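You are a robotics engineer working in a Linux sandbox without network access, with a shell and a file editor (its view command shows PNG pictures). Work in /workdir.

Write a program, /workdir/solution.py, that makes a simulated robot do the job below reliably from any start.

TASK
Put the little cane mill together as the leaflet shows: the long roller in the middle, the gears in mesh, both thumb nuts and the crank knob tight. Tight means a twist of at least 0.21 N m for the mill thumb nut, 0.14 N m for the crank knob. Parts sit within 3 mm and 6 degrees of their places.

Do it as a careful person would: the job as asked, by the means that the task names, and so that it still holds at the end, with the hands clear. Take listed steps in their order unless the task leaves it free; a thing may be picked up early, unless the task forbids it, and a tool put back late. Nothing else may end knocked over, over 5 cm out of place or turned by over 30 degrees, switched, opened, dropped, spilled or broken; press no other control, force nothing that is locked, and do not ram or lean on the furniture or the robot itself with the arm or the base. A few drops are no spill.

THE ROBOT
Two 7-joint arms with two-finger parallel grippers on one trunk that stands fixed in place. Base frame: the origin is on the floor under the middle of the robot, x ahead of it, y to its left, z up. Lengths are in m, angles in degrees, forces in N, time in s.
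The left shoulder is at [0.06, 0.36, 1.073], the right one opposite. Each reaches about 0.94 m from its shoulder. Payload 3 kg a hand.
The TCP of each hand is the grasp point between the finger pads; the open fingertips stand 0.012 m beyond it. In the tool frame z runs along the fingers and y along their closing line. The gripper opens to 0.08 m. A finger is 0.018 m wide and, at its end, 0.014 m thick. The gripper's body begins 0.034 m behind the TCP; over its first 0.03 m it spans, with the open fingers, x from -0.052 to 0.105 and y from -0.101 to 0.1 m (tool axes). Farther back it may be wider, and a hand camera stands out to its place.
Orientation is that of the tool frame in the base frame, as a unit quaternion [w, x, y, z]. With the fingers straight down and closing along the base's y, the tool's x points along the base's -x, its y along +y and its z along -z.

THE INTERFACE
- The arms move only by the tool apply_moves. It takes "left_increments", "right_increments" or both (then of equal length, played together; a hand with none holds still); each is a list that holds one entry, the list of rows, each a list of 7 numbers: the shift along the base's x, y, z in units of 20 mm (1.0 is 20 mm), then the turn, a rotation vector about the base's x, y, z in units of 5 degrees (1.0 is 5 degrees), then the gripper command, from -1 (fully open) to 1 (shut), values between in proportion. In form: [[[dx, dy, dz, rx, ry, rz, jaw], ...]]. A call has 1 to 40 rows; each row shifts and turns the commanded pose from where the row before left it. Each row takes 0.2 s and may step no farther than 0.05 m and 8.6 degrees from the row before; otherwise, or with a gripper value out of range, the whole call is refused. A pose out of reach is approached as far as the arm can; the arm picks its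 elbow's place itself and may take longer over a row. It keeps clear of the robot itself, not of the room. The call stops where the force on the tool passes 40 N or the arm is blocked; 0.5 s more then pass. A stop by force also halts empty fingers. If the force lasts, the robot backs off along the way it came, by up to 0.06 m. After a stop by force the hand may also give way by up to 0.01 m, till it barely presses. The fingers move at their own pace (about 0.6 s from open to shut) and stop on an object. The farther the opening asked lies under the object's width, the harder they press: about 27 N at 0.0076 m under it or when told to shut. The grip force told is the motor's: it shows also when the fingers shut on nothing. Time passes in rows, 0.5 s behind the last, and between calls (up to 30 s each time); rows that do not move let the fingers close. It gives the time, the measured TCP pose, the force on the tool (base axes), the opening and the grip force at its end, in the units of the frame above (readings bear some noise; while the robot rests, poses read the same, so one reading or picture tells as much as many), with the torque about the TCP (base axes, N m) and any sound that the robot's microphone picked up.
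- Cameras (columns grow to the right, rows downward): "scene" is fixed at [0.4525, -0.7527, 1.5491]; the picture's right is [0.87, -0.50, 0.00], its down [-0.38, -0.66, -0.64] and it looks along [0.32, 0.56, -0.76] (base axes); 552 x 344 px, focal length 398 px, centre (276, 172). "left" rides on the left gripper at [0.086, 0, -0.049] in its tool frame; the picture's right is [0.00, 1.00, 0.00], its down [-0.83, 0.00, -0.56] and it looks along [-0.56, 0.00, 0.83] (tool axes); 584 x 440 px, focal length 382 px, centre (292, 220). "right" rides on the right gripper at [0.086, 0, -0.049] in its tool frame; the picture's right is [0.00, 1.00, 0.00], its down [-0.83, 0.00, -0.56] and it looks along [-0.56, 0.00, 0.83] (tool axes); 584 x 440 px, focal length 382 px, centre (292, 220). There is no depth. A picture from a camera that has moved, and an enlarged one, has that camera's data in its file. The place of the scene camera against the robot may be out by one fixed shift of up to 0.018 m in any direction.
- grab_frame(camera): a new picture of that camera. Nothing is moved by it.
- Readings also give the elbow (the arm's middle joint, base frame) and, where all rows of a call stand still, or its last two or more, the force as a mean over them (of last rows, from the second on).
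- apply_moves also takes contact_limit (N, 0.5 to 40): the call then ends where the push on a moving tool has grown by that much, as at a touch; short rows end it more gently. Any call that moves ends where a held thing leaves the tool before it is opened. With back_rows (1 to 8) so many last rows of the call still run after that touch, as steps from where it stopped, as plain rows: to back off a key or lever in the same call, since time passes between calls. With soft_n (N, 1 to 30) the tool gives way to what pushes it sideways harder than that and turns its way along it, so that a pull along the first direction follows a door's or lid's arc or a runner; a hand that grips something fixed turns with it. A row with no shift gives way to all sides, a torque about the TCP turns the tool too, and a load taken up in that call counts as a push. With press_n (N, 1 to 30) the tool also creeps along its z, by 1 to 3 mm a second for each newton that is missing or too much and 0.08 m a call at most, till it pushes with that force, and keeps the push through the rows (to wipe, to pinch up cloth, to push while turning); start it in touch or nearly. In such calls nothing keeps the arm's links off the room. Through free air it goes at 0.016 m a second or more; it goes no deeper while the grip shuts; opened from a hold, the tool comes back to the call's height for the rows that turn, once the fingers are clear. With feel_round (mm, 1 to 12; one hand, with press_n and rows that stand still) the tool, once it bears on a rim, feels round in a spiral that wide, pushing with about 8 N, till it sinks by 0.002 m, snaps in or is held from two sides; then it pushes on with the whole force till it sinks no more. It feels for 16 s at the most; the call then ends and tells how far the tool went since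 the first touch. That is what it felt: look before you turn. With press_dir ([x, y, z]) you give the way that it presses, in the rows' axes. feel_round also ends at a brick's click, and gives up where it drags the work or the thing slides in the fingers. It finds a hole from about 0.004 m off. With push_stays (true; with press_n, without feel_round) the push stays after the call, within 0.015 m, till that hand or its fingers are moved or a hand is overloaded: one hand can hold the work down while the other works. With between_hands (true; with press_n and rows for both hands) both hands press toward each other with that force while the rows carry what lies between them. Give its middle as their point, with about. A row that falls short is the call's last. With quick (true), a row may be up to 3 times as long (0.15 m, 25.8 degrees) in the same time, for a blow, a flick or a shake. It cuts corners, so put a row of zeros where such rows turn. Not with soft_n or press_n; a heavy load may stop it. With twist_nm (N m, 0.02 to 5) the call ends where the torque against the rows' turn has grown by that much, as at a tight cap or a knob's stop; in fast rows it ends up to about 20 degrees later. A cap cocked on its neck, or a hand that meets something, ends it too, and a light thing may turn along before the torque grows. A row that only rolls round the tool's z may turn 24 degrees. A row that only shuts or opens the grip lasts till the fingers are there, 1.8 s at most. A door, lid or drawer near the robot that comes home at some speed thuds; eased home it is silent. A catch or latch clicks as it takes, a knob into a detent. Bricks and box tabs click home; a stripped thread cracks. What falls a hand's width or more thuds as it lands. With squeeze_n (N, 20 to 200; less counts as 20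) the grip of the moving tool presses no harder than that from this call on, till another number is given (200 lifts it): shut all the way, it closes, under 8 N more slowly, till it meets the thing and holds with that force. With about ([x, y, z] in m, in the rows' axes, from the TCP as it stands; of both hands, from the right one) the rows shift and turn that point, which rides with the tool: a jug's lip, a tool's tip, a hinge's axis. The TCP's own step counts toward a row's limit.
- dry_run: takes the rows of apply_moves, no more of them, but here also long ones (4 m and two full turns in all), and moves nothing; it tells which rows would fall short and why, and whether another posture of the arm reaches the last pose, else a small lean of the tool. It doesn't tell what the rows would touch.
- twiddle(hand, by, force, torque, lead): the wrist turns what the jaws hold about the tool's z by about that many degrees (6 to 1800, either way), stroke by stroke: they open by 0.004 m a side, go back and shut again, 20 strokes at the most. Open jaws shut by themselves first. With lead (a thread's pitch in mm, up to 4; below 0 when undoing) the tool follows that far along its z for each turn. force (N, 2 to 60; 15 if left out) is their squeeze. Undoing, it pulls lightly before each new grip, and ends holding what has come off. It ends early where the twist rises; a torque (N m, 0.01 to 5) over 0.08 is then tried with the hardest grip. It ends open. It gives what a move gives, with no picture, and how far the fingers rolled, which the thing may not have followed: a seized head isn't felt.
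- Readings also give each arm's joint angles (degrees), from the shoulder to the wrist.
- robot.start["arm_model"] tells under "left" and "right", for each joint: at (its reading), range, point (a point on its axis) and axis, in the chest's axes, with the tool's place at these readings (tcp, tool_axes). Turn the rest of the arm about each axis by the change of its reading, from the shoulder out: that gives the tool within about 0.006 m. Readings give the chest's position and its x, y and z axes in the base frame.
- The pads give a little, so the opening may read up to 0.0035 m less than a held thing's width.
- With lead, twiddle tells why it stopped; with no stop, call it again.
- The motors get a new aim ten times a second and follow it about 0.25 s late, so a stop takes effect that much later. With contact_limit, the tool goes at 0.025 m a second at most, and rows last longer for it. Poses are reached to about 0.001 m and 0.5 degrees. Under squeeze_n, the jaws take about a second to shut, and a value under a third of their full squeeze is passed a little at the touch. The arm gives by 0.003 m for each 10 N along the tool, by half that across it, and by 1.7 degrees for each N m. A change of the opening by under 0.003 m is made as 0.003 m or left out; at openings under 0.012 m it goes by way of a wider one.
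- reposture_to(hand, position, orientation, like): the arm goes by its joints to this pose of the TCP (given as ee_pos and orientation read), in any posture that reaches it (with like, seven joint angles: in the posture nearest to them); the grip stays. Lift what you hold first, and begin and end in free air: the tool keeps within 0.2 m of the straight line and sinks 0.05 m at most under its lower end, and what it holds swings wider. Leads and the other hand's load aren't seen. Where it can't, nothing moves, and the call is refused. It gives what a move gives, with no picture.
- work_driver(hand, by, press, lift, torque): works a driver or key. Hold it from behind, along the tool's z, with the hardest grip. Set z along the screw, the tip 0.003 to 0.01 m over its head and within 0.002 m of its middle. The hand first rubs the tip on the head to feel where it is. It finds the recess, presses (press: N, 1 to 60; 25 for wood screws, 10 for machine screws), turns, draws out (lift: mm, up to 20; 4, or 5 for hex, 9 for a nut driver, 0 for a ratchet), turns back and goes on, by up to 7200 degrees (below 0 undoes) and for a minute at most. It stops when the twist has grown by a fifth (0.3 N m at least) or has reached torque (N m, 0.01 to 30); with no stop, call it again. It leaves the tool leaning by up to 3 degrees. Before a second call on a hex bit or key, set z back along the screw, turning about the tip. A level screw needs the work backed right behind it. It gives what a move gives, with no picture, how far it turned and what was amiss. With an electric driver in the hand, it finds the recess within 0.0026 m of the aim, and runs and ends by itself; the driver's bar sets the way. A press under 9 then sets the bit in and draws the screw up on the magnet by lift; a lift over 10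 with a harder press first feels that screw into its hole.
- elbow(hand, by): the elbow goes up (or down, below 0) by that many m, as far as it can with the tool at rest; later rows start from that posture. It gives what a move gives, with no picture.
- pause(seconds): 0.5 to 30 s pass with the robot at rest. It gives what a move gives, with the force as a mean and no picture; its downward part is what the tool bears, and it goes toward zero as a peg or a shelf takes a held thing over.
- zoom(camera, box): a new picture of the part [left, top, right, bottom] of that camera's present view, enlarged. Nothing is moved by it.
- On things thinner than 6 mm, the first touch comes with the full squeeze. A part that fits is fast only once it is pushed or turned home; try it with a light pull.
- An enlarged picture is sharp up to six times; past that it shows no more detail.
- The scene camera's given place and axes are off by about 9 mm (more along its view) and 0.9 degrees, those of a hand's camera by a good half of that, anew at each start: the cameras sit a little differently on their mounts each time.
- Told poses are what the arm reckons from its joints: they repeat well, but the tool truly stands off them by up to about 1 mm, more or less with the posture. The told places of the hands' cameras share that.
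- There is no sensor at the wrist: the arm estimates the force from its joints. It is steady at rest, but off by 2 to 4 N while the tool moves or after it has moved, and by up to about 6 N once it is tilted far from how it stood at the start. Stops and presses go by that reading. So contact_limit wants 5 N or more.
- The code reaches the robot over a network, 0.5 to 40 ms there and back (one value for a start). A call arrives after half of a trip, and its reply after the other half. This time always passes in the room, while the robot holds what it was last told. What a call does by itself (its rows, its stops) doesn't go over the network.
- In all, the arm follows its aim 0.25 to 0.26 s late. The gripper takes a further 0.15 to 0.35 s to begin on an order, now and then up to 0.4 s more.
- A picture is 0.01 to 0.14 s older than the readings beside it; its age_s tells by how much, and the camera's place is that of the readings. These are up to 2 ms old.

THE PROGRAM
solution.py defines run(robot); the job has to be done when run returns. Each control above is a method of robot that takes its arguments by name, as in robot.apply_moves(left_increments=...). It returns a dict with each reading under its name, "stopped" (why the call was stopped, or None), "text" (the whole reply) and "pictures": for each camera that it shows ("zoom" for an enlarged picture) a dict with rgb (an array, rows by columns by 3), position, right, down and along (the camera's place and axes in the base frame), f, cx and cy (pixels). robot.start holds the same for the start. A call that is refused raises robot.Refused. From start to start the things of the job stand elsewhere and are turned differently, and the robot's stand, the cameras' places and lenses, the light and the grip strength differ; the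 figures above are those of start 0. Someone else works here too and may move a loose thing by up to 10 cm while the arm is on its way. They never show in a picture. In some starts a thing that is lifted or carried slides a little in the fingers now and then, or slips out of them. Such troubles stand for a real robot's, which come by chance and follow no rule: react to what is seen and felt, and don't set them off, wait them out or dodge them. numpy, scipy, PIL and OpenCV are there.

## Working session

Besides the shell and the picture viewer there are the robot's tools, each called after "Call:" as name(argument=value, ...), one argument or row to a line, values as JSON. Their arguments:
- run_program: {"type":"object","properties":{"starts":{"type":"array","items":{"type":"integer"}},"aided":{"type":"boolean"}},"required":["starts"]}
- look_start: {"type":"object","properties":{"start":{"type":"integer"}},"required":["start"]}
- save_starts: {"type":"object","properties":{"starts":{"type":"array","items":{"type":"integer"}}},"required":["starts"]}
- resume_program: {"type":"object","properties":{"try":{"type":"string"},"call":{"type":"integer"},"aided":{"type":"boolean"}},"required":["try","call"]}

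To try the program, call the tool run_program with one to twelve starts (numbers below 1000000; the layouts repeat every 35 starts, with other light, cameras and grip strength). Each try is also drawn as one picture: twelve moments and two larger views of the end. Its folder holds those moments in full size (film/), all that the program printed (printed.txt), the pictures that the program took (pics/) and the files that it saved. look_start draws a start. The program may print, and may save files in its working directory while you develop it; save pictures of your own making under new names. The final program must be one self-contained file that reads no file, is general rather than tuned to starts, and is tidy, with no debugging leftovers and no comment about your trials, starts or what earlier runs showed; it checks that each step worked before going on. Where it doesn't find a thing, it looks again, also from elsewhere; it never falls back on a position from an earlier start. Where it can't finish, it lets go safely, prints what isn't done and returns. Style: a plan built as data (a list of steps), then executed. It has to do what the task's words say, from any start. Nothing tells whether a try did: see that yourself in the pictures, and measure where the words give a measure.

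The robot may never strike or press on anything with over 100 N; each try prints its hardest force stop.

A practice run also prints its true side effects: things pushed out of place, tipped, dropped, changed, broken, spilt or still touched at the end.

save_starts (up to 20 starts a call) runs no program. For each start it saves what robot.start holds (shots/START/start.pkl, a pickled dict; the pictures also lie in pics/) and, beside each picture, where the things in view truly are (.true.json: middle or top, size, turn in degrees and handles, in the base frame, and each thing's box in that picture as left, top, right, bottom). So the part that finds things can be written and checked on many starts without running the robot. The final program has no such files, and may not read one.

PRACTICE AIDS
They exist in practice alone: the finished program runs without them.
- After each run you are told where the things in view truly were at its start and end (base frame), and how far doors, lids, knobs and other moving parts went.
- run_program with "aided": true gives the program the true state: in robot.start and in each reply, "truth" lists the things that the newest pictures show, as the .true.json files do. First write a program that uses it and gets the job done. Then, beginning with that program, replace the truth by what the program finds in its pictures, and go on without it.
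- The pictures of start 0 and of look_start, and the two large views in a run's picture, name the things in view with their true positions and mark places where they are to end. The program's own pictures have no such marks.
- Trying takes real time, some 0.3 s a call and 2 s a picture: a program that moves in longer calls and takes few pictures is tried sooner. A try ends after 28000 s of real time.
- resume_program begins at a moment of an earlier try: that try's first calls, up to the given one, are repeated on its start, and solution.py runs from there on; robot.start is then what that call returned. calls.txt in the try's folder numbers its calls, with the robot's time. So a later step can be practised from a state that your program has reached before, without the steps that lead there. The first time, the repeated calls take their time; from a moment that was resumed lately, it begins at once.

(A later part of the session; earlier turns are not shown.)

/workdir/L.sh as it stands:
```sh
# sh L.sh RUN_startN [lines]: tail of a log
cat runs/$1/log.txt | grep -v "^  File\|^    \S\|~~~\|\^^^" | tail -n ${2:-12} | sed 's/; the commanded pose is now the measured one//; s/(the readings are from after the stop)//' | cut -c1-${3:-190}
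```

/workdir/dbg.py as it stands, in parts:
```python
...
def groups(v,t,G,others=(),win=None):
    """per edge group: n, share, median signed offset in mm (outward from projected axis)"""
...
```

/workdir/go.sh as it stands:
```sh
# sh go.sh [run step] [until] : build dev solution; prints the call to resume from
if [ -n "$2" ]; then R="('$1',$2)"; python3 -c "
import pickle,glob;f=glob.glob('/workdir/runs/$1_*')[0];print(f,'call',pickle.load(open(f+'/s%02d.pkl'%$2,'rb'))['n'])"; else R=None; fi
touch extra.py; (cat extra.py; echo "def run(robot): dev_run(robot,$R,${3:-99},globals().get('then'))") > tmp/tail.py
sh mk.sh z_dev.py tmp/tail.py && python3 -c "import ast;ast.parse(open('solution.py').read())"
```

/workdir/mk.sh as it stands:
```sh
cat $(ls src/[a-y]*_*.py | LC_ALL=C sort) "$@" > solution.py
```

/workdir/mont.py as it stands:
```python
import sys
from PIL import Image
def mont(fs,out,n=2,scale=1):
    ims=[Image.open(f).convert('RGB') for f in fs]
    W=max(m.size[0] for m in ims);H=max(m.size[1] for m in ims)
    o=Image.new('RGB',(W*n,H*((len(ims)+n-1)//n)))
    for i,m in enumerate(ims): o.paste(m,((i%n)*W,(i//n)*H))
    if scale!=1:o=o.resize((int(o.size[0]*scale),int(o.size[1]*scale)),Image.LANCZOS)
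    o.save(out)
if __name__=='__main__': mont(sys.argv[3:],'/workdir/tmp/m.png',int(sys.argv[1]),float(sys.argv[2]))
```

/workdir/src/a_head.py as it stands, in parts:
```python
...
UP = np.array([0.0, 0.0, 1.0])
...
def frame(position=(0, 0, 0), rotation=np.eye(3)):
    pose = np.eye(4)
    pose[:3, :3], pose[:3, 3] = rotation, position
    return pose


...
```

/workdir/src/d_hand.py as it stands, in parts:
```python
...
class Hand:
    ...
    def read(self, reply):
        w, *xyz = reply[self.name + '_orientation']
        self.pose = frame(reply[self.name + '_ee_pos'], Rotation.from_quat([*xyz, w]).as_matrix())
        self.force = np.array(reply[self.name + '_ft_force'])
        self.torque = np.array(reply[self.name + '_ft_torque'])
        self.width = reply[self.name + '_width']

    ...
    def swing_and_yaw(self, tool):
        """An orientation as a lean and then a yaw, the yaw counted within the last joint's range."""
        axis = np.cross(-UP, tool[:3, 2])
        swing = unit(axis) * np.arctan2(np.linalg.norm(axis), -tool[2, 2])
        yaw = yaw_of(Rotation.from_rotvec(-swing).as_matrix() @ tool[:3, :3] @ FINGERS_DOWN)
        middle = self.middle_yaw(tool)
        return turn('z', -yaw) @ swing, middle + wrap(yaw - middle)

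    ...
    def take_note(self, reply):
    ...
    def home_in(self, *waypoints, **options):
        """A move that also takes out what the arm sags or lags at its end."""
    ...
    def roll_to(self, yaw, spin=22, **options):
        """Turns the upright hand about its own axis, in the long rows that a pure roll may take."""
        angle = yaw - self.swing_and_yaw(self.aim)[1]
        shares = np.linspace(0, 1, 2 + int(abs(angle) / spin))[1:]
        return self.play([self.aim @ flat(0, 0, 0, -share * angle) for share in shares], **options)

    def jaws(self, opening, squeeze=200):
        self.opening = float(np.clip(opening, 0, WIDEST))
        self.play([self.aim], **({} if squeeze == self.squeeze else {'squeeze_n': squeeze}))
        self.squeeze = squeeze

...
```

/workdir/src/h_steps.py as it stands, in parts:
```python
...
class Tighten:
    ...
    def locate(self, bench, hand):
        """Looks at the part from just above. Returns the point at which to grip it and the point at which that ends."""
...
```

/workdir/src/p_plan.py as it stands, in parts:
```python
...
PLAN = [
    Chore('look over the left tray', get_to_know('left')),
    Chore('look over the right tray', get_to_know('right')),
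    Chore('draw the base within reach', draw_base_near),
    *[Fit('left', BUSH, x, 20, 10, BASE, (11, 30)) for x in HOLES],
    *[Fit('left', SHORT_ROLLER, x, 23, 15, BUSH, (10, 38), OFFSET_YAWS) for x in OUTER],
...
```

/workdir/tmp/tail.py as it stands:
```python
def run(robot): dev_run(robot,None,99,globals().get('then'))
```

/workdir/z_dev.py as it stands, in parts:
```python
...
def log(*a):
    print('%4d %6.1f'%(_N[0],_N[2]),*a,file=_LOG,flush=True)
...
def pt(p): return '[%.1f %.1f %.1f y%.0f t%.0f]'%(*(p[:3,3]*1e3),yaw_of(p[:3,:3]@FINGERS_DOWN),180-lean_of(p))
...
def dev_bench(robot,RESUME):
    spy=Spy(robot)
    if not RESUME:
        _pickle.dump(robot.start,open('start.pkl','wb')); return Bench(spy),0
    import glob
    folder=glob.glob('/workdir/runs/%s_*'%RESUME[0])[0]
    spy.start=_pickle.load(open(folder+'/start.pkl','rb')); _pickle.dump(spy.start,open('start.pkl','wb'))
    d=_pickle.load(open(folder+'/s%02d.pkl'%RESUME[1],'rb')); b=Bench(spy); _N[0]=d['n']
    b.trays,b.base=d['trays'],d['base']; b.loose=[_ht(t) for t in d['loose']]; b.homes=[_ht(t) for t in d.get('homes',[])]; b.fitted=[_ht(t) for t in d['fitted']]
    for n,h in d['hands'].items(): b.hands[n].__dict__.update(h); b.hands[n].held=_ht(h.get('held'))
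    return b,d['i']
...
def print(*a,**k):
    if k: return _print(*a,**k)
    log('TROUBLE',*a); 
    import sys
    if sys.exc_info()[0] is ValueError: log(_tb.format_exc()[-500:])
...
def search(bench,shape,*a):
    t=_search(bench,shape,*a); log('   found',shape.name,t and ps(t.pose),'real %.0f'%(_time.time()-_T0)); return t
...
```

Call:
run_program(
  starts=[3,5,13,0,10,4],
)

```text
start 3: the program ran to its end; ended at 2196 s after 1692 calls; force stops 0; side effects: mill base on the floor; mill bush on the floor; mill bush on the floor; mill roller l on the floor; mill bush on the floor; mill bush on the floor; picture: runs/031_start3/film.png
truly, at the start (base frame, m): cane mill base middle [0.771, -0.033, 0.799], turned -145.0 degrees; mill bush middle [0.781, 0.329, 0.743], turned -89.0 degrees; mill bush middle [0.721, 0.329, 0.743], turned -89.0 degrees; short mill roller middle [0.861, 0.33, 0.797], turned -89.0 degrees; mill gear middle [0.651, 0.328, 0.741], turned -89.0 degrees; mill bush middle [0.81, 0.214, 0.743], turned 42.0 degrees; mill bush middle [0.715, 0.257, 0.743], turned -56.0 degrees; long mill roller middle [0.863, 0.16, 0.81], turned -89.0 degrees; mill gear middle [0.652, 0.243, 0.741], turned -89.0 degrees; mill bush middle [0.783, 0.159, 0.743], turned -89.0 degrees; mill bush middle [0.723, 0.159, 0.743], turned -89.0 degrees; short mill roller middle [0.862, 0.245, 0.797], turned -89.0 degrees; mill gear middle [0.653, 0.158, 0.741], turned -89.0 degrees; mill spacer middle [0.874, -0.358, 0.78], turned -87.0 degrees; mill spacer middle [0.878, -0.418, 0.78], turned -87.0 degrees; mill top plate middle [0.745, -0.32, 0.747], turned -87.0 degrees
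truly, at the end (base frame, m): cane mill base middle [0.432, 0.116, 0.069], turned -117.0 degrees; short mill roller middle [0.422, 0.075, 0.083], turned 18.0 degrees; mill gear middle [0.651, 0.328, 0.741], turned -89.0 degrees; mill bush middle [1.491, -2.259, 0.009], turned 76.0 degrees; mill bush middle [0.747, -0.364, 0.012], turned -121.0 degrees; long mill roller middle [0.439, 0.112, 0.096], turned -174.0 degrees; mill gear middle [0.652, 0.243, 0.741], turned -89.0 degrees; short mill roller middle [0.459, 0.149, 0.083], turned -61.0 degrees; mill gear middle [0.653, 0.158, 0.741], turned -89.0 degrees; mill top plate middle [0.44, 0.113, 0.115], turned 63.0 degrees; mill crank middle [0.808, -0.253, 0.766], turned -87.0 degrees; mill thumb nut middle [0.655, -0.24, 0.741], turned -87.0 degrees; mill thumb nut middle [0.395, 0.023, 0.127], turned -36.0 degrees; crank knob middle [0.665, -0.41, 0.742], turned -87.0 degrees

start 5: the program ran to its end; ended at 5746 s after 4307 calls; force stops 1, the hardest at 40 N; side effects: none; picture: runs/031_start5/film.png
truly, at the start (base frame, m): cane mill base middle [0.821, -0.142, 0.799], turned -93.0 degrees; mill bush middle [0.78, 0.235, 0.743], turned -90.0 degrees; mill bush middle [0.72, 0.235, 0.743], turned -90.0 degrees; short mill roller middle [0.86, 0.235, 0.797], turned -90.0 degrees; mill gear middle [0.65, 0.235, 0.741], turned -90.0 degrees; mill bush middle [0.807, 0.163, 0.743], turned 14.0 degrees; mill bush middle [0.727, 0.173, 0.743], turned 33.0 degrees; long mill roller middle [0.86, 0.065, 0.81], turned -90.0 degrees; mill gear middle [0.65, 0.15, 0.741], turned -90.0 degrees; mill bush middle [0.781, 0.086, 0.743], turned -55.0 degrees; mill bush middle [0.72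, 0.065, 0.743], turned -90.0 degrees; short mill roller middle [0.86, 0.15, 0.797], turned -90.0 degrees; mill gear middle [0.65, 0.065, 0.741], turned -90.0 degrees; mill spacer middle [0.878, -0.469, 0.78], turned -86.0 degrees; mill spacer middle [0.882, -0.529, 0.78], turned -86.0 degrees; mill top plate middle [0.749, -0.432, 0.747], turned -86.0 degrees
truly, at the end (base frame, m): cane mill base middle [0.659, -0.107, 0.799], turned -123.0 degrees; short mill roller middle [0.643, -0.146, 0.813], turned -137.0 degrees; mill gear middle [0.651, 0.243, 0.741], turned -91.0 degrees; mill bush middle [0.688, -0.077, 0.849], turned -52.0 degrees; mill bush middle [0.643, -0.146, 0.849], turned 42.0 degrees; long mill roller middle [0.665, -0.112, 0.826], turned -123.0 degrees; mill gear middle [0.65, 0.157, 0.741], turned -90.0 degrees; mill bush middle [0.665, -0.112, 0.849], turned -108.0 degrees; short mill roller middle [0.689, -0.077, 0.813], turned -144.0 degrees; mill gear middle [0.649, 0.072, 0.741], turned -90.0 degrees; mill spacer middle [0.611, -0.195, 0.794], turned -63.0 degrees; mill spacer middle [0.721, -0.028, 0.794], turned -47.0 degrees; mill top plate middle [0.666, -0.112, 0.845], turned 57.0 degrees; mill crank middle [0.812, -0.365, 0.766], turned -86.0 degrees; mill thumb nut middle [0.721, -0.028, 0.857], turned -114.0 degrees; crank knob middle [0.669, -0.522, 0.742], turned -86.0 degrees

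start 13: the program ran to its end; ended at 2411 s after 1721 calls; force stops 0; side effects: none; picture: runs/031_start13/film.png
truly, at the start (base frame, m): cane mill base middle [0.782, 0.017, 0.799], turned -86.0 degrees; mill bush middle [0.78, 0.385, 0.743], turned -90.0 degrees; mill bush middle [0.72, 0.385, 0.743], turned -90.0 degrees; short mill roller middle [0.86, 0.385, 0.797], turned -90.0 degrees; mill gear middle [0.65, 0.385, 0.741], turned -90.0 degrees; mill bush middle [0.78, 0.3, 0.743], turned -90.0 degrees; mill bush middle [0.758, 0.342, 0.743], turned 180.0 degrees; long mill roller middle [0.86, 0.215, 0.81], turned -90.0 degrees; mill gear middle [0.65, 0.3, 0.741], turned -90.0 degrees; mill bush middle [0.78, 0.215, 0.743], turned -90.0 degrees; mill bush middle [0.72, 0.215, 0.743], turned -90.0 degrees; short mill roller middle [0.86, 0.3, 0.797], turned -90.0 degrees; mill gear middle [0.65, 0.215, 0.741], turned -90.0 degrees; mill spacer middle [0.878, -0.312, 0.78], turned -86.0 degrees; mill spacer middle [0.882, -0.372, 0.78], turned -86.0 degrees; mill top plate middle [0.748, -0.276, 0.747], turned -86.0 degrees
truly, at the end (base frame, m): cane mill base middle [0.708, 0.015, 0.799], turned -62.0 degrees; mill bush middle [0.695, 0.056, 0.849], turned -153.0 degrees; short mill roller middle [0.734, -0.018, 0.813], turned -109.0 degrees; mill gear middle [0.65, 0.385, 0.741], turned -90.0 degrees; mill bush middle [0.734, -0.018, 0.849], turned -107.0 degrees; mill bush middle [0.715, 0.019, 0.849], turned 103.0 degrees; long mill roller middle [0.715, 0.019, 0.826], turned -61.0 degrees; mill gear middle [0.649, 0.3, 0.741], turned -89.0 degrees; short mill roller middle [0.696, 0.056, 0.813], turned -138.0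 degrees; mill gear middle [0.65, 0.215, 0.741], turned -90.0 degrees; mill spacer middle [0.762, -0.07, 0.794], turned -35.0 degrees; mill spacer middle [0.668, 0.108, 0.794], turned -87.0 degrees; mill top plate middle [0.715, 0.02, 0.845], turned 118.0 degrees; mill crank middle [0.811, -0.208, 0.766], turned -86.0 degrees; mill thumb nut middle [0.762, -0.069, 0.857], turned -146.0 degrees; mill thumb nut middle [0.668, 0.108, 0.857], turned -59.0 degrees

start 0: the program ran to its end; ended at 5011 s after 4101 calls; force stops 16, the hardest at 48 N; side effects: none; picture: runs/031_start0/film.png
truly, at the start (base frame, m): cane mill base middle [0.77, -0.136, 0.799], turned -85.0 degrees; mill bush middle [0.771, 0.249, 0.743], turned -90.0 degrees; mill bush middle [0.711, 0.249, 0.743], turned -90.0 degrees; short mill roller middle [0.851, 0.249, 0.797], turned -90.0 degrees; mill gear middle [0.641, 0.249, 0.741], turned -90.0 degrees; mill bush middle [0.718, 0.191, 0.743], turned -30.0 degrees; mill bush middle [0.748, 0.121, 0.743], turned -5.0 degrees; long mill roller middle [0.851, 0.079, 0.81], turned -90.0 degrees; mill gear middle [0.641, 0.164, 0.741], turned -90.0 degrees; mill bush middle [0.771, 0.079, 0.743], turned -90.0 degrees; mill bush middle [0.711, 0.079, 0.743], turned -90.0 degrees; short mill roller middle [0.851, 0.164, 0.797], turned -90.0 degrees; mill gear middle [0.641, 0.079, 0.741], turned -90.0 degrees; mill spacer middle [0.867, -0.465, 0.78], turned -90.0 degrees; mill spacer middle [0.867, -0.525, 0.78], turned -90.0 degrees; mill top plate middle [0.74, -0.42, 0.747], turned -90.0 degrees
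truly, at the end (base frame, m): cane mill base middle [0.631, -0.12, 0.799], turned -140.0 degrees; short mill roller middle [0.605, -0.154, 0.813], turned -156.0 degrees; mill bush middle [0.636, -0.128, 0.849], turned -125.0 degrees; mill bush middle [0.605, -0.154, 0.849], turned -5.0 degrees; long mill roller middle [0.637, -0.128, 0.826], turned -139.0 degrees; mill bush middle [0.668, -0.099, 0.759], turned -52.0 degrees; mill bush middle [0.668, -0.099, 0.849], turned -125.0 degrees; short mill roller middle [0.668, -0.099, 0.813], turned -154.0 degrees; mill spacer middle [0.56, -0.191, 0.794], turned -95.0 degrees; mill spacer middle [0.713, -0.061, 0.794], turned -66.0 degrees; mill top plate middle [0.636, -0.127, 0.845], turned 40.0 degrees; mill crank middle [0.807, -0.356, 0.766], turned -90.0 degrees; mill thumb nut middle [0.56, -0.191, 0.857], turned -145.0 degrees; mill thumb nut middle [0.655, -0.42, 0.741], turned -90.0 degrees; crank knob middle [0.655, -0.505, 0.742], turned -90.0 degrees; mill gear tray middle [0.755, -0.42, 0.743], turned -90.0 degrees

start 10: the program ran to its end; ended at 5311 s after 3962 calls; force stops 8, the hardest at 44 N; side effects: none; picture: runs/031_start10/film.png
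truly, at the start (base frame, m): cane mill base middle [0.805, -0.091, 0.799], turned 11.0 degrees; mill bush middle [0.78, 0.235, 0.743], turned -90.0 degrees; mill bush middle [0.72, 0.235, 0.743], turned -90.0 degrees; short mill roller middle [0.86, 0.235, 0.797], turned -90.0 degrees; mill gear middle [0.65, 0.235, 0.741], turned -90.0 degrees; mill bush middle [0.795, 0.119, 0.743], turned -90.0 degrees; mill bush middle [0.727, 0.109, 0.743], turned 151.0 degrees; long mill roller middle [0.86, 0.065, 0.81], turned -90.0 degrees; mill gear middle [0.65, 0.15, 0.741], turned -90.0 degrees; mill bush middle [0.792, 0.065, 0.743], turned 105.0 degrees; mill bush middle [0.72, 0.065, 0.743], turned -90.0 degrees; short mill roller middle [0.86, 0.15, 0.797], turned -90.0 degrees; mill gear middle [0.65, 0.065, 0.741], turned -90.0 degrees; mill spacer middle [0.877, -0.469, 0.78], turned -85.0 degrees; mill spacer middle [0.882, -0.529, 0.78], turned -85.0 degrees; mill top plate middle [0.747, -0.435, 0.747], turned -85.0 degrees
truly, at the end (base frame, m): cane mill base middle [0.655, -0.119, 0.799], turned 36.0 degrees; mill bush middle [0.684, -0.088, 0.759], turned -85.0 degrees; short mill roller middle [0.616, -0.137, 0.813], turned -135.0 degrees; mill gear middle [0.65, 0.235, 0.741], turned -90.0 degrees; mill bush middle [0.683, -0.088, 0.849], turned 81.0 degrees; long mill roller middle [0.65, -0.113, 0.826], turned -141.0 degrees; mill bush middle [0.65, -0.113, 0.849], turned 36.0 degrees; mill bush middle [0.616, -0.137, 0.849], turned -40.0 degrees; short mill roller middle [0.684, -0.088, 0.813], turned -159.0 degrees; mill spacer middle [0.569, -0.17, 0.794], turned -68.0 degrees; mill spacer middle [0.731, -0.054, 0.794], turned -68.0 degrees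; mill top plate middle [0.65, -0.113, 0.845], turned 36.0 degrees; mill crank middle [0.808, -0.366, 0.766], turned -85.0 degrees; mill thumb nut middle [0.569, -0.171, 0.857], turned -134.0 degrees; mill thumb nut middle [0.662, -0.441, 0.741], turned -85.0 degrees; crank knob middle [0.669, -0.526, 0.742], turned -85.0 degrees

start 4: the program ran to its end; ended at 5013 s after 4076 calls; force stops 0; side effects: none; picture: runs/031_start4/film.png
truly, at the start (base frame, m): cane mill base middle [0.8, -0.034, 0.799], turned 152.0 degrees; mill bush middle [0.769, 0.336, 0.743], turned -88.0 degrees; mill bush middle [0.709, 0.334, 0.743], turned -88.0 degrees; short mill roller middle [0.849, 0.339, 0.797], turned -88.0 degrees; mill gear middle [0.639, 0.332, 0.741], turned -88.0 degrees; mill bush middle [0.768, 0.23, 0.743], turned 49.0 degrees; mill bush middle [0.718, 0.287, 0.743], turned -178.0 degrees; long mill roller middle [0.855, 0.169, 0.81], turned -88.0 degrees; mill gear middle [0.642, 0.247, 0.741], turned -88.0 degrees; mill bush middle [0.775, 0.166, 0.743], turned -88.0 degrees; mill bush middle [0.715, 0.164, 0.743], turned -88.0 degrees; short mill roller middle [0.852, 0.254, 0.797], turned -88.0 degrees; mill gear middle [0.645, 0.162, 0.741], turned -88.0 degrees; mill spacer middle [0.859, -0.362, 0.78], turned -92.0 degrees; mill spacer middle [0.856, -0.422, 0.78], turned -92.0 degrees; mill top plate middle [0.734, -0.312, 0.747], turned -92.0 degrees
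truly, at the end (base frame, m): cane mill base middle [0.679, -0.041, 0.799], turned 174.0 degrees; mill bush middle [0.72, -0.055, 0.849], turned -111.0 degrees; short mill roller middle [0.637, -0.046, 0.813], turned -139.0 degrees; mill bush middle [0.637, -0.046, 0.849], turned 9.0 degrees; mill bush middle [0.678, -0.05, 0.849], turned 160.0 degrees; long mill roller middle [0.679, -0.05, 0.826], turned 174.0 degrees; short mill roller middle [0.72, -0.054, 0.813], turned -141.0 degrees; mill spacer middle [0.778, -0.06, 0.794], turned -62.0 degrees; mill top plate middle [0.679, -0.05, 0.845], turned 174.0 degrees; mill crank middle [0.809, -0.343, 0.764], turned -101.0 degrees; mill thumb nut middle [0.579, -0.04, 0.857], turned -119.0 degrees; mill thumb nut middle [0.778, -0.059, 0.857], turned -138.0 degrees; crank knob middle [0.645, -0.394, 0.742], turned -92.0 degrees; mill gear tray middle [0.749, -0.313, 0.743], turned -92.0 degrees; cane mill leaflet middle [1.093, -0.084, 0.863], turned -79.0 degrees; mill roller tray middle [0.747, 0.251, 0.741], turned -88.0 degrees
```

```bash
cd /workdir; for s in 3 5 13 0 10 4; do echo == $s; grep -h "TROUBLE\|FAILED\|END" runs/031_start$s/log.txt | cut -c1-130 | head -8; done; awk '/STEP 16/{f=1} f' runs/031_start4/log.txt | head -42 | cut -c1-150
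```

```text
== 3
 428  587.3 TROUBLE fit the bush at -42 mm, 110 mm up: the bush slipped out of the fingers
1000 1302.1 TROUBLE tighten the thumb nut at -100 mm: the fingers did not close on the thumb nut
1259 1609.9 TROUBLE tighten the thumb nut at -100 mm: the fingers did not close on the thumb nut
1462 1886.9 TROUBLE tighten the thumb nut at -100 mm: the fingers did not close on the thumb nut
1631 2112.2 TROUBLE tighten the thumb nut at -100 mm: the fingers did not close on the thumb nut
1652 2139.8 TROUBLE tighten the thumb nut at -100 mm: the base is not to be seen
1672 2166.7 TROUBLE tighten the thumb nut at -100 mm: the base is not to be seen
1692 2195.7 TROUBLE tighten the thumb nut at -100 mm: the base is not to be seen
== 5
 222  329.5 TROUBLE fit the bush at +42 mm, 20 mm up: the bush is no longer where it was
 345  526.5 TROUBLE fit the long roller at +0 mm, 23 mm up: the long roller is no longer where it was
1079 1534.8 TROUBLE tighten the thumb nut at -100 mm: the thumb nut does not get tight
1698 2318.6 TROUBLE tighten the thumb nut at +100 mm: the thumb nut does not get tight
2146 2892.5 TROUBLE tighten the thumb nut at +100 mm: the thumb nut does not get tight
2568 3456.3 TROUBLE tighten the thumb nut at +100 mm: the thumb nut does not get tight
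3026 4044.8 TROUBLE tighten the thumb nut at +100 mm: the thumb nut does not get tight
3456 4619.8 TROUBLE tighten the thumb nut at +100 mm: the thumb nut does not get tight
== 13
 256  327.3 TROUBLE fit the short roller at +42 mm, 23 mm up: the short roller slipped out of the fingers
 398  539.5 TROUBLE fit the top plate at +0 mm, 110 mm up: the top plate slipped out of the fingers
1110 1538.1 TROUBLE tighten the thumb nut at -100 mm: the thumb nut does not get tight
1624 2254.6 TROUBLE fit the gear at -42 mm, 128 mm up: the gear slipped out of the fingers
1646 2290.7 TROUBLE fit the gear at -42 mm, 128 mm up: the gear is no longer where it was
1668 2324.4 TROUBLE fit the gear at -42 mm, 128 mm up: the gear is no longer where it was
1691 2359.1 TROUBLE fit the gear at -42 mm, 128 mm up: the gear is no longer where it was
1707 2386.8 TROUBLE fit the gear at -42 mm, 128 mm up: the gear lies where no hand can set it right
== 0
 201  283.1 TROUBLE fit the bush at +0 mm, 20 mm up: the bush slipped out of the fingers
 251  384.1 TROUBLE fit the bush at +0 mm, 20 mm up: the bush does not sit well in the fingers
1182 1602.5 TROUBLE tighten the thumb nut at -100 mm: the thumb nut does not get tight
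1576 2059.7 TROUBLE tighten the thumb nut at -100 mm: the fingers did not close on the thumb nut
2073 2644.3 TROUBLE tighten the thumb nut at -100 mm: the thumb nut does not get tight
2572 3225.2 TROUBLE tighten the thumb nut at -100 mm: the thumb nut does not get tight
3075 3812.1 TROUBLE tighten the thumb nut at -100 mm: the thumb nut does not get tight
3586 4405.7 TROUBLE tighten the thumb nut at -100 mm: the thumb nut does not get tight
== 10
 207  290.4 TROUBLE fit the bush at -42 mm, 20 mm up: the bush slipped out of the fingers
 358  498.7 TROUBLE fit the short roller at +42 mm, 23 mm up: the short roller slipped out of the fingers
 412  590.9 TROUBLE fit the long roller at +0 mm, 23 mm up: the long roller is no longer where it was
1160 1625.3 TROUBLE tighten the thumb nut at -100 mm: the thumb nut does not get tight
1656 2235.0 TROUBLE tighten the thumb nut at -100 mm: the thumb nut does not get tight
2130 2841.3 TROUBLE tighten the thumb nut at -100 mm: the thumb nut does not get tight
2586 3469.2 TROUBLE tighten the thumb nut at -100 mm: the thumb nut does not get tight
3059 4097.7 TROUBLE tighten the thumb nut at -100 mm: the thumb nut does not get tight
== 4
1256 1630.3 TROUBLE tighten the thumb nut at +100 mm: the thumb nut does not get tight
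1724 2162.4 TROUBLE tighten the thumb nut at +100 mm: the thumb nut does not get tight
2184 2726.3 TROUBLE tighten the thumb nut at +100 mm: the thumb nut does not get tight
2679 3304.8 TROUBLE tighten the thumb nut at +100 mm: the thumb nut does not get tight
3162 3887.5 TROUBLE tighten the thumb nut at +100 mm: the thumb nut does not get tight
3632 4455.1 TROUBLE tighten the thumb nut at +100 mm: the thumb nut does not get tight
4076 5013.3 TROUBLE tighten the thumb nut at +100 mm: the thumb nut does not get tight
4076 5013.3 FAILED
 518  689.3 STEP 16 tighten the thumb nut at -100 mm real 637
 523  692.2    fit locate thumb nut 0.97 d [-1.2  0.1  0.5] [0. 0. 0.] [569.1 -44.3 856.7 y34.8 l0.0]
 530  703.1    stroke 217..-63 [570.2 -44.5 872.0 y-63 t0] T 0.03 ()
 537  715.4    stroke 217..-63 [569.1 -44.5 869.9 y-63 t0] T -0.04 ()
 542  726.3    stroke 217..-63 [569.5 -44.5 868.8 y-63 t0] T 0.00 ()
 549  738.8    stroke 217..-63 [569.5 -44.2 868.4 y-63 t0] T 0.07 ()
 556  749.5    stroke 217..-63 [568.1 -44.1 867.4 y-63 t0] T 0.02 ()
 562  757.2    stroke 77..-63 [569.2 -43.9 866.2 y-63 t0] T -0.02 ()
 569  766.0    stroke 77..-63 [569.3 -43.8 866.2 y-64 t1] T -0.01 ()
 574  773.6    stroke 77..-63 [569.0 -43.7 865.2 y-64 t0] T 0.01 ()
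 581  782.1    stroke 77..-63 [569.3 -43.8 864.1 y-63 t0] T 0.03 ()
 586  789.5    stroke 77..-63 [569.0 -43.4 864.7 y-64 t0] T -0.02 ()
 591  792.5    fit locate thumb nut 0.90 d [-0.9  0.4 -5.2] [0. 0. 0.] [569.1 -43.8 849.7 y34.8 l0.0]
 596  802.7    stroke 77..53 [569.3 -43.5 865.1 y53 t0] T 0.02 (200,)
 602  810.4    stroke 77..-63 [568.4 -44.1 864.7 y-63 t0] T 0.21 ()
 608  819.0    stroke 77..53 [569.3 -43.8 864.5 y62 t0] T -0.10 (200,)
 613  825.1    stroke 77..-63 [569.0 -43.8 865.2 y-63 t0] T 0.20 ()
 618  833.6    stroke 77..53 [569.3 -43.6 864.4 y60 t0] T -0.04 (200,)
 625  840.8    stroke 77..-63 [568.9 -43.8 865.5 y-63 t0] T 0.24 ()
 631  847.7    stroke 77..53 [569.2 -42.9 864.0 y76 t0] T -0.25 (200,)
 636  853.5    stroke 77..-63 [568.8 -44.4 865.5 y-63 t0] T 0.11 ()
 642  859.9    stroke 77..53 [568.9 -43.9 865.6 y75 t0] T -0.19 (200,)
 649  867.3    stroke 77..-63 [569.7 -43.7 864.9 y-63 t1] T 0.10 ()
 655  877.9    stroke 77..53 [569.0 -43.8 865.2 y57 t0] T -0.14 (200,)
 660  884.2    stroke 77..-63 [568.5 -44.3 865.2 y-63 t0] T 0.03 ()
 664  893.5    stroke 77..53 [569.2 -43.8 865.2 y53 t0] T 0.35 (200,)
 669  898.0    stroke 77..53 [568.3 -44.0 865.1 y76 t0] T -0.16 (200,)
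 675  904.7    stroke 77..-63 [568.7 -45.2 864.6 y-64 t0] T -0.02 ()
 681  915.3    stroke 77..53 [568.5 -43.1 864.5 y54 t0] T 0.07 (200,)
 688  925.0    stroke 77..53 [569.6 -44.1 865.1 y53 t0] T 0.26 (200,)
 694  930.8    stroke 77..53 [567.9 -43.4 864.7 y77 t0] T 0.03 (200,)
 700  938.0    stroke 77..-63 [568.3 -45.1 864.5 y-64 t0] T -0.07 ()
 706  945.0    stroke 77..53 [567.7 -43.4 864.6 y76 t0] T 0.02 (200,)
 713  952.6    stroke 77..-63 [568.2 -45.0 864.0 y-63 t0] T -0.03 ()
 719  962.3    stroke 77..53 [569.7 -44.3 864.7 y53 t0] T 0.38 (200,)
 725  971.2    stroke 77..53 [569.1 -44.2 864.9 y53 t0] T 0.28 (200,)
 726  972.3 STEP 17 fit the thumb nut at +100 mm, 128 mm up real 979
 731  977.8    fit refit base 0.71 d [-3.2  0.3  1.2] [-0.2 -0.9 -0.7] [668.6 -34.2 727.9 y4.2 l0.9]
 732  977.8    fit sight_closely base 0.88 d [-0.5 -0.1  0. ] [0. 0. 0.] [665.9 -34.1 729.5 y4.2 l0.0]
 737  983.7    fit take thumb nut 0.99 d [ 0.6 -0.4 -0.5] [ 0.  0. -0.] [647.5 -309.7 733.4 y0.3 l0.0]
 742  989.0    grip w 29.1 F 34 [647.2 -309.6 749.1 y0 t0]
 747  995.2    fit gauge thumb nut 0.98 d [ 0.1 -0.   0. ] [-0.1  0.3  0. ] [765.7 -26.5 877.0 y19.3 l0.2]
```

```bash
cd /workdir && grep -h "twiddle" runs/02[5-8]*/log.txt | cut -c1-420 | head -12; sh L.sh 028_start3 30 200; python3 mont.py 3 0.9 $(ls runs/031_start3/o0[5-9]*.jpg runs/031_start3/o1*.jpg | tail -9 | head -6)
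```

```text
 501  709.0    ! twiddle {'hand': 'right', 'by': 1500, 'lead': 1.25, 'torque': 0.273}  fingers rolled: 1000.0 | strokes: 7
 511  785.6    ! twiddle {'hand': 'right', 'by': 1500, 'lead': 1.25, 'torque': 0.273}  fingers rolled: 1000.0 | strokes: 7
 521  833.6    ! twiddle {'hand': 'right', 'by': 1500, 'lead': 1.25, 'torque': 0.273} the twist at the wrist rose to the torque asked for fingers rolled: 180.0 | strokes: 5 | stopped: the twist at the wrist rose to the torque asked for
 564  942.3    ! twiddle {'hand': 'right', 'by': 1500, 'lead': 1.25, 'torque': 0.273}  fingers rolled: 1010.0 | strokes: 7
 574 1020.1    ! twiddle {'hand': 'right', 'by': 1500, 'lead': 1.25, 'torque': 0.273}  fingers rolled: 1010.0 | strokes: 7
 582 1056.7    ! twiddle {'hand': 'right', 'by': 1500, 'lead': 1.25, 'torque': 0.273} the twist at the wrist rose to the torque asked for fingers rolled: 204.0 | strokes: 4 | stopped: the twist at the wrist rose to the torque asked for
 745 1320.3    ! twiddle {'hand': 'right', 'by': 1500, 'lead': 1.0, 'torque': 0.18200000000000002}  fingers rolled: 1160.0 | strokes: 7
 755 1401.1    ! twiddle {'hand': 'right', 'by': 1500, 'lead': 1.0, 'torque': 0.18200000000000002}  fingers rolled: 1160.0 | strokes: 7
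 763 1482.3    ! twiddle {'hand': 'right', 'by': 1500, 'lead': 1.0, 'torque': 0.18200000000000002}  fingers rolled: 1160.0 | strokes: 7
 773 1568.2    ! twiddle {'hand': 'right', 'by': 1500, 'lead': 1.0, 'torque': 0.18200000000000002}  fingers rolled: 1160.0 | strokes: 7
 783 1652.3    ! twiddle {'hand': 'right', 'by': 1500, 'lead': 1.0, 'torque': 0.18200000000000002}  fingers rolled: 1160.0 | strokes: 7
 793 1736.7    ! twiddle {'hand': 'right', 'by': 1500, 'lead': 1.0, 'torque': 0.18200000000000002}  fingers rolled: 1160.0 | strokes: 7cat: runs/028_start3/log.txt: No such file or directory
```

```bash
cd /workdir && cat > extra.py <<'EOF'
def nut_truth(b,h,spot):
    r=b.robot.grab_frame(camera='right'); T=r.get('truth',[])
    T=[t for t in T if 'nut' in t['name']]
    if not T: return None
    t=min(T,key=lambda t:np.linalg.norm(np.array(t.get('middle',t.get('top')))-spot)); return {k:v for k,v in t.items() if k not in('box','name','size')}
def then(b):
    h=b.hands['right']; st=PLAN[16]; R=b.robot
    spot,floor=st.locate(b,h)
    def T(tag): log('  ',tag,pt(h.pose),np.round(h.torque,2),np.round(h.force,1))
    y=h.swing_and_yaw(h.aim)[1]; T('start')
    for d in (-10,-2,-2,-10,2,2,10,-.5,-.5,-1,-2):
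        y+=d; h.roll_to(y,spin=1.5); T('roll %s'%d)
    h.jaws(0.02); T('jaws'); h.jaws(st.opening); T('jaws')
    h.take_note(R.pause(seconds=1)); T('pause')
    up=0.004*UP
    h.home_in(frame(spot+up,h.aim[:3,:3]),pace=0.008); log(nut_truth(b,h,spot))
    def tw(**k):
        r=R.twiddle(hand='right',**k); h.take_note(r); h.aim=h.pose; T('tw'); log('      ',nut_truth(b,h,spot),'w',h.width); return r
    tw(by=30,lead=1.25,torque=0.24)
    for _ in range(4):
        if tw(by=1800,lead=1.25,torque=0.21)['stopped']: break
    for tq in (0.21,0.25,0.3,0.4,0.6):
        tw(by=60,lead=1.25,torque=tq)
    y=h.swing_and_yaw(h.aim)[1]
    for rep in range(2):
        h.jaws(st.opening); h.roll_to(y+25); h.roll_to(y+20,spin=1.5); T('pre'); h.jaws(0); T('shut')
        for k in range(1,9):
            h.roll_to(y+20-[0,.5,1,1.5,2,3,5,8,12][k],spin=1); T('step')
        h.jaws(st.opening); T('opened'); log('      ',nut_truth(b,h,spot))
EOF
sh go.sh 031_start4 16 16 2>&1 | tail -1; sed -i "s/folder=glob.glob('\/workdir\/runs\/%s_\*'%RESUME\[0\])\[0\]/folder=glob.glob('\/workdir\/runs\/%s*'%RESUME[0])[0]/" z_dev.py; sed -i "s/runs\/\$1_\*/runs\/\$1*/" go.sh; sh go.sh 031_start5 16 16
```

```text
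IndexError: list index out of range
/workdir/runs/031_start5 call 580
```

Call:
resume_program(
  try="031_start5",
  call=580,
  aided=true,
)

```text
start 5: the program ran to its end; ended at 1143 s after 68 calls; force stops 0; side effects: none; picture: runs/032_start5/film.png
truly, at the start (base frame, m): cane mill base middle [0.821, -0.142, 0.799], turned -93.0 degrees; mill bush middle [0.78, 0.235, 0.743], turned -90.0 degrees; mill bush middle [0.72, 0.235, 0.743], turned -90.0 degrees; short mill roller middle [0.86, 0.235, 0.797], turned -90.0 degrees; mill gear middle [0.65, 0.235, 0.741], turned -90.0 degrees; mill bush middle [0.807, 0.163, 0.743], turned 14.0 degrees; mill bush middle [0.727, 0.173, 0.743], turned 33.0 degrees; long mill roller middle [0.86, 0.065, 0.81], turned -90.0 degrees; mill gear middle [0.65, 0.15, 0.741], turned -90.0 degrees; mill bush middle [0.781, 0.086, 0.743], turned -55.0 degrees; mill bush middle [0.72, 0.065, 0.743], turned -90.0 degrees; short mill roller middle [0.86, 0.15, 0.797], turned -90.0 degrees; mill gear middle [0.65, 0.065, 0.741], turned -90.0 degrees; mill spacer middle [0.878, -0.469, 0.78], turned -86.0 degrees; mill spacer middle [0.882, -0.529, 0.78], turned -86.0 degrees; mill top plate middle [0.749, -0.432, 0.747], turned -86.0 degrees
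truly, at the end (base frame, m): cane mill base middle [0.666, -0.118, 0.799], turned -124.0 degrees; mill bush middle [0.673, -0.124, 0.759], turned -142.0 degrees; mill bush middle [0.65, -0.158, 0.759], turned -147.0 degrees; short mill roller middle [0.65, -0.158, 0.813], turned -137.0 degrees; mill gear middle [0.65, 0.235, 0.741], turned -90.0 degrees; mill bush middle [0.696, -0.088, 0.849], turned -38.0 degrees; mill bush middle [0.65, -0.158, 0.849], turned 37.0 degrees; long mill roller middle [0.673, -0.124, 0.826], turned -123.0 degrees; mill gear middle [0.65, 0.15, 0.741], turned -90.0 degrees; mill bush middle [0.673, -0.125, 0.849], turned -105.0 degrees; mill bush middle [0.696, -0.088, 0.759], turned -51.0 degrees; short mill roller middle [0.696, -0.088, 0.813], turned -138.0 degrees; mill gear middle [0.65, 0.065, 0.741], turned -90.0 degrees; mill spacer middle [0.617, -0.206, 0.794], turned -63.0 degrees; mill spacer middle [0.729, -0.04, 0.794], turned -48.0 degrees; mill top plate middle [0.673, -0.124, 0.845], turned 56.0 degrees
```

```bash
cd /workdir; cat runs/032_start5/log.txt | sed "s/'hand': 'right', //; s/the twist at the wrist/twist/g" | cut -c1-260
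```

```text
 580    0.0 END real 419
 584  873.0    fit locate thumb nut 1.00 d [-1.   0.5  0.5] [-0.  0.  0.] [618.0 -206.9 857.2 y10.6 l0.0]
 584  873.0    start [619.1 -207.0 901.7 y11 t0] [ 0.13 -0.17 -0.25] [-1.   0.1  1.4]
 585  875.3    roll -10 [619.2 -207.3 901.5 y1 t0] [ 0.09  0.   -0.12] [ 0.   0.3 -0.7]
 586  876.3    roll -2 [619.2 -207.3 901.5 y-1 t0] [ 0.23 -0.07 -0.18] [-1.  -0.1 -1.4]
 587  877.2    roll -2 [619.3 -207.3 901.6 y-3 t0] [ 0.19 -0.18  0.19] [-0.3  0.1 -0.9]
 588  879.1    roll -10 [619.3 -207.2 901.6 y-13 t0] [ 0.22 -0.02 -0.03] [-0.1 -1.  -0.7]
 589  880.0    roll 2 [619.3 -207.0 901.7 y-11 t0] [0.2  0.15 0.06] [ 0.6 -0.6 -0.9]
 590  880.9    roll 2 [619.3 -207.0 901.7 y-9 t0] [ 0.24 -0.09 -0.01] [ 0.1 -0.8 -0.8]
 591  882.8    roll 10 [619.4 -206.9 901.9 y1 t0] [ 0.17  0.1  -0.13] [ 0.1 -0.9 -0.7]
 592  883.6    roll -0.5 [619.4 -207.0 901.9 y0 t0] [ 0.2   0.07 -0.11] [ 0.8 -1.4 -0.8]
 593  884.3    roll -0.5 [619.4 -207.0 901.9 y-0 t0] [ 0.17 -0.09 -0.05] [ 0.2 -0.7 -0.7]
 594  885.0    roll -1 [619.4 -207.0 901.9 y-1 t0] [0.13 0.02 0.  ] [ 0.1 -0.4 -0.7]
 595  885.9    roll -2 [619.5 -207.1 902.0 y-3 t0] [ 0.02 -0.09 -0.02] [ 0.9 -0.8  0.3]
 596  887.0    jaws [619.5 -207.1 902.0 y-3 t0] [ 0.01 -0.11 -0.02] [ 0.7 -0.6  0.4]
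 597  888.5    jaws [619.5 -207.1 902.0 y-3 t0] [ 0.02 -0.12 -0.01] [ 0.8 -0.8  0.2]
 598  890.1    ! pause {'seconds': 1}  
 598  890.1    pause [619.5 -207.1 902.0 y-3 t0] [ 0.01 -0.11 -0.02] [ 0.8 -0.7  0.2]
 602  892.8 None
 603  898.3    ! twiddle {'by': 30, 'lead': 1.25, 'torque': 0.24}  fingers rolled: 30.0 | strokes: 1
 603  898.3    tw [618.9 -207.0 875.9 y-34 t0] [0.21 0.21 0.02] [ 0.2  0.4 -1.5]
 604  898.3        None w 0.0448
 605  960.9    ! twiddle {'by': 1800, 'lead': 1.25, 'torque': 0.21}  fingers rolled: 990.0 | strokes: 7
 605  960.9    tw [618.7 -206.9 873.9 y-124 t1] [ 0.22 -0.33  0.03] [-1.2 -1.1 -2.2]
 606  960.9        None w 0.0444
 607 1021.1    ! twiddle {'by': 1800, 'lead': 1.25, 'torque': 0.21}  fingers rolled: 900.0 | strokes: 6
 607 1021.1    tw [619.0 -206.7 872.8 y-124 t2] [ 0.1  -0.18 -0.13] [ 0.3 -0.4 -0.8]
 608 1021.1        None w 0.0444
 609 1054.6    ! twiddle {'by': 1800, 'lead': 1.25, 'torque': 0.21} twist rose to the torque asked for fingers rolled: 235.0 | strokes: 4 | stopped: twist rose to the torque asked for
 609 1054.6    tw [618.8 -206.7 872.2 y35 t1] [ 0.21 -0.16 -0.04] [-1.4 -1.3 -0.5]
 610 1054.6        None w 0.0444
 611 1066.3    ! twiddle {'by': 60, 'lead': 1.25, 'torque': 0.21} twist rose to the torque asked for fingers rolled: 1.0 | strokes: 2 | stopped: twist rose to the torque asked for
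 611 1066.3    tw [618.8 -206.7 872.2 y34 t1] [ 0.07  0.08 -0.02] [-0.5 -0.9 -0.1]
 612 1066.3        None w 0.0444
 613 1081.8    ! twiddle {'by': 60, 'lead': 1.25, 'torque': 0.25}  fingers rolled: 60.0 | strokes: 3
 613 1081.8    tw [618.8 -206.7 872.2 y-27 t1] [ 0.11  0.02 -0.17] [-0.1 -0.7 -1. ]
 614 1081.8        None w 0.0444
 615 1089.3    ! twiddle {'by': 60, 'lead': 1.25, 'torque': 0.3}  fingers rolled: 60.0 | strokes: 1
 615 1089.3    tw [618.5 -207.5 872.2 y-87 t1] [-0.04  0.05 -0.03] [ 0.4  0.2 -1.3]
 616 1089.3        None w 0.0444
 617 1103.7    ! twiddle {'by': 60, 'lead': 1.25, 'torque': 0.4}  fingers rolled: 60.0 | strokes: 2
 617 1103.7    tw [619.0 -208.1 872.5 y-86 t1] [ 0.28 -0.07 -0.05] [-0.2 -0.9 -0.9]
 618 1103.7        None w 0.0444
 619 1116.8    ! twiddle {'by': 60, 'lead': 1.25, 'torque': 0.6}  fingers rolled: 60.0 | strokes: 2
 619 1116.8    tw [619.4 -208.0 872.6 y-84 t1] [ 0.04 -0.04 -0.05] [ 0.9  0.1 -1.4]
 620 1116.8        None w 0.0444
 623 1120.2    pre [618.8 -207.9 872.8 y-64 t1] [ 0.03  0.03 -0.04] [-0.3 -0.3 -1.8]
 624 1121.3    grip w 28.8 F 22 [618.8 -207.9 872.7 y-64 t1]
 624 1121.3    shut [618.8 -207.9 872.7 y-64 t1] [ 0.09 -0.05 -0.04] [ 0.5 -0.6 -1.4]
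 625 1122.0    step [618.8 -207.8 872.7 y-65 t1] [0.05 0.   0.15] [-0.8 -0.6 -1.6]
 626 1122.8    step [618.7 -207.8 872.7 y-65 t1] [ 0.05 -0.1   0.06] [-0.6 -0.5 -1.3]
 627 1123.5    step [618.7 -207.8 872.7 y-65 t1] [0.02 0.   0.07] [-1.6 -0.6  0.1]
 628 1124.2    step [618.7 -207.8 872.7 y-66 t1] [0.04 0.07 0.01] [-0.7 -0.1 -0.3]
 629 1124.9    step [618.7 -207.8 872.7 y-67 t1] [ 0.12  0.   -0.01] [-1.2  0.  -0.2]
 630 1126.0    step [618.6 -207.9 872.7 y-69 t1] [ 0.19 -0.02 -0.02] [-1.2 -0.5  0. ]
 631 1127.3    step [618.6 -207.9 872.7 y-72 t1] [ 0.03 -0.09  0.02] [-1.1  0.2 -1. ]
 632 1128.9    step [618.5 -207.9 872.7 y-76 t1] [-0.19  0.15  0.02] [ 1.4  0.9 -2. ]
 633 1130.0    opened [618.6 -207.9 872.7 y-76 t1] [-0.16  0.09 -0.07] [-0.1  0.6 -2. ]
 634 1130.0        None
 637 1132.8    pre [618.9 -207.8 872.3 y-65 t1] [0.1  0.01 0.  ] [-1.  -0.9 -0.3]
 638 1134.1    grip w 28.8 F 22 [618.8 -207.8 872.5 y-65 t1]
 638 1134.1    shut [618.8 -207.8 872.5 y-65 t1] [0.11 0.1  0.04] [-1.9 -1.4 -0.1]
 639 1134.8    step [618.8 -207.8 872.5 y-65 t1] [ 0.15 -0.01  0.21] [-1.5 -1.6 -0.5]
 640 1135.5    step [618.8 -207.8 872.5 y-65 t1] [ 0.2  -0.08  0.19] [-1.9 -1.8 -0.1]
 641 1136.2    step [618.7 -207.8 872.5 y-66 t1] [ 0.28 -0.01  0.16] [-3.2 -2.3  0.9]
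 642 1137.0    step [618.7 -207.8 872.5 y-66 t1] [ 0.3  -0.08  0.16] [-3.1 -2.5  0.3]
 643 1137.9    step [618.6 -207.8 872.5 y-67 t1] [ 0.11 -0.09  0.22] [-0.9 -1.6 -0.8]
 644 1139.0    step [618.6 -207.9 872.5 y-69 t1] [ 0.15 -0.25  0.13] [-1.4 -1.1 -0.2]
 645 1140.3    step [618.6 -208.0 872.5 y-72 t1] [ 0.18 -0.26  0.14] [-1.6 -0.2 -0.7]
 646 1141.8    step [618.5 -208.0 872.5 y-76 t1] [-0.05 -0.07 -0.08] [-0.1  0.2 -1.2]
 647 1143.4    opened [618.6 -208.0 872.5 y-76 t1] [-0.07 -0.07 -0.18] [-0.3  0.4 -1.2]
 648 1143.4        None
```

```bash
cd /workdir && python3 - <<'EOF'
import re,numpy as np
for s in (3,5,13,0,10,4):
    L=open(f'runs/031_start{s}/log.txt').read().split('\n')
    F=[int(m.group(1)) for l in L if (m:=re.search(r'grip w \S+ F (\d+)',l))]
    for step in (16,18):
        on=False;A=[];B=[];C=[];hard=0
        for l in L:
            if 'STEP' in l: on=f'STEP {step} ' in l; 
            m=re.search(r'stroke (\S+)\.\.(\S+) \[.* y(\S+) t.*T (\S+) \((.*)\)',l)
            if on and m:
                a,b,y,T=map(float,m.groups()[:4])
                if m.group(5):
                    hard+=1
                    (A if abs((y-b+180)%360-180)<1.5 else C).append(T)
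                elif hard>3: B.append(T)
        f=lambda v:'n%3d %s'%(len(v),np.percentile(v,[10,50,90]).round(2)) if v else '-'
        print(s,'F',np.median(F),step,'hard',f(A),'| stopped',f(C),'| light fast',f(B))
EOF
```

```text
3 F 44.0 16 hard n  1 [0.02 0.02 0.02] | stopped n 76 [-0.24 -0.13  0.03] | light fast n 71 [-0.03  0.11  0.25]
3 F 44.0 18 hard - | stopped - | light fast -
5 F 22.0 16 hard n 14 [0.12 0.26 0.36] | stopped n 34 [-0.12 -0.02  0.07] | light fast n 30 [-0.09  0.13  0.26]
5 F 22.0 18 hard n 53 [-0.01  0.12  0.21] | stopped n227 [-0.18 -0.04  0.08] | light fast n209 [-0.03  0.13  0.29]
13 F 31.0 16 hard n  6 [0.02 0.24 0.44] | stopped n 52 [-0.16 -0.07  0.04] | light fast n 49 [-0.01  0.1   0.22]
13 F 31.0 18 hard n  2 [0.26 0.3  0.34] | stopped n 15 [-0.11  0.02  0.09] | light fast n  9 [-0.2   0.01  0.12]
0 F 27.0 16 hard n  6 [-0.01  0.06  0.12] | stopped n265 [-0.2  -0.1   0.01] | light fast n264 [-0.06  0.04  0.13]
0 F 27.0 18 hard - | stopped - | light fast -
10 F 26.0 16 hard n 34 [0.01 0.19 0.27] | stopped n246 [-0.14 -0.03  0.09] | light fast n229 [-0.03  0.07  0.17]
10 F 26.0 18 hard - | stopped - | light fast -
4 F 34.0 16 hard n  6 [0.05 0.27 0.36] | stopped n  8 [-0.21 -0.12  0.02] | light fast n  6 [-0.05  0.    0.11]
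4 F 34.0 18 hard n 17 [-0.03  0.26  0.42] | stopped n263 [-0.21 -0.05  0.1 ] | light fast n227 [-0.02  0.09  0.17]
```

```bash
cd /workdir && cat > extra.py <<'EOF'
def then(b):
    h=b.hands['right']; R=b.robot
    for cam in ('right','scene'):
        r=R.grab_frame(camera=cam); log([k for k in r.keys() if not k.startswith(('left','right'))]); log(str(r.get('truth'))[:500]); log([t['name'] for t in r['truth']] if isinstance(r.get('truth'),list) else type(r.get('truth')))
    r=R.pause(seconds=0.5); log(r['right_orientation'],r['right_ft_torque'],r['right_joint angles'], len(r.get('truth',[])))
EOF
sh go.sh 031_start5 16 16
```

```text
/workdir/runs/031_start5 call 580
```

Call:
resume_program(
  try="031_start5",
  call=580,
  aided=true,
)

```text
start 5: the program ran to its end; ended at 872 s after 3 calls; force stops 0; side effects: none; picture: runs/033_start5/film.png
truly, at the start (base frame, m): cane mill base middle [0.821, -0.142, 0.799], turned -93.0 degrees; mill bush middle [0.78, 0.235, 0.743], turned -90.0 degrees; mill bush middle [0.72, 0.235, 0.743], turned -90.0 degrees; short mill roller middle [0.86, 0.235, 0.797], turned -90.0 degrees; mill gear middle [0.65, 0.235, 0.741], turned -90.0 degrees; mill bush middle [0.807, 0.163, 0.743], turned 14.0 degrees; mill bush middle [0.727, 0.173, 0.743], turned 33.0 degrees; long mill roller middle [0.86, 0.065, 0.81], turned -90.0 degrees; mill gear middle [0.65, 0.15, 0.741], turned -90.0 degrees; mill bush middle [0.781, 0.086, 0.743], turned -55.0 degrees; mill bush middle [0.72, 0.065, 0.743], turned -90.0 degrees; short mill roller middle [0.86, 0.15, 0.797], turned -90.0 degrees; mill gear middle [0.65, 0.065, 0.741], turned -90.0 degrees; mill spacer middle [0.878, -0.469, 0.78],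 turned -86.0 degrees; mill spacer middle [0.882, -0.529, 0.78], turned -86.0 degrees; mill top plate middle [0.749, -0.432, 0.747], turned -86.0 degrees
truly, at the end (base frame, m): cane mill base middle [0.666, -0.118, 0.799], turned -124.0 degrees; short mill roller middle [0.65, -0.158, 0.813], turned -137.0 degrees; mill gear middle [0.65, 0.235, 0.741], turned -90.0 degrees; mill bush middle [0.696, -0.088, 0.849], turned -38.0 degrees; mill bush middle [0.65, -0.158, 0.849], turned 37.0 degrees; long mill roller middle [0.673, -0.124, 0.826], turned -123.0 degrees; mill gear middle [0.65, 0.15, 0.741], turned -90.0 degrees; mill bush middle [0.673, -0.125, 0.849], turned -105.0 degrees; short mill roller middle [0.696, -0.088, 0.813], turned -138.0 degrees; mill gear middle [0.65, 0.065, 0.741], turned -90.0 degrees; mill spacer middle [0.617, -0.206, 0.794], turned -63.0 degrees; mill spacer middle [0.729, -0.04, 0.794], turned -48.0 degrees; mill top plate middle [0.673, -0.124, 0.845], turned 56.0 degrees; mill crank middle [0.812, -0.365, 0.766], turned -86.0 degrees; mill thumb nut middle [0.618, -0.206, 0.864], turned -76.0 degrees; mill thumb nut middle [0.664, -0.437, 0.741], turned -86.0 degrees
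```

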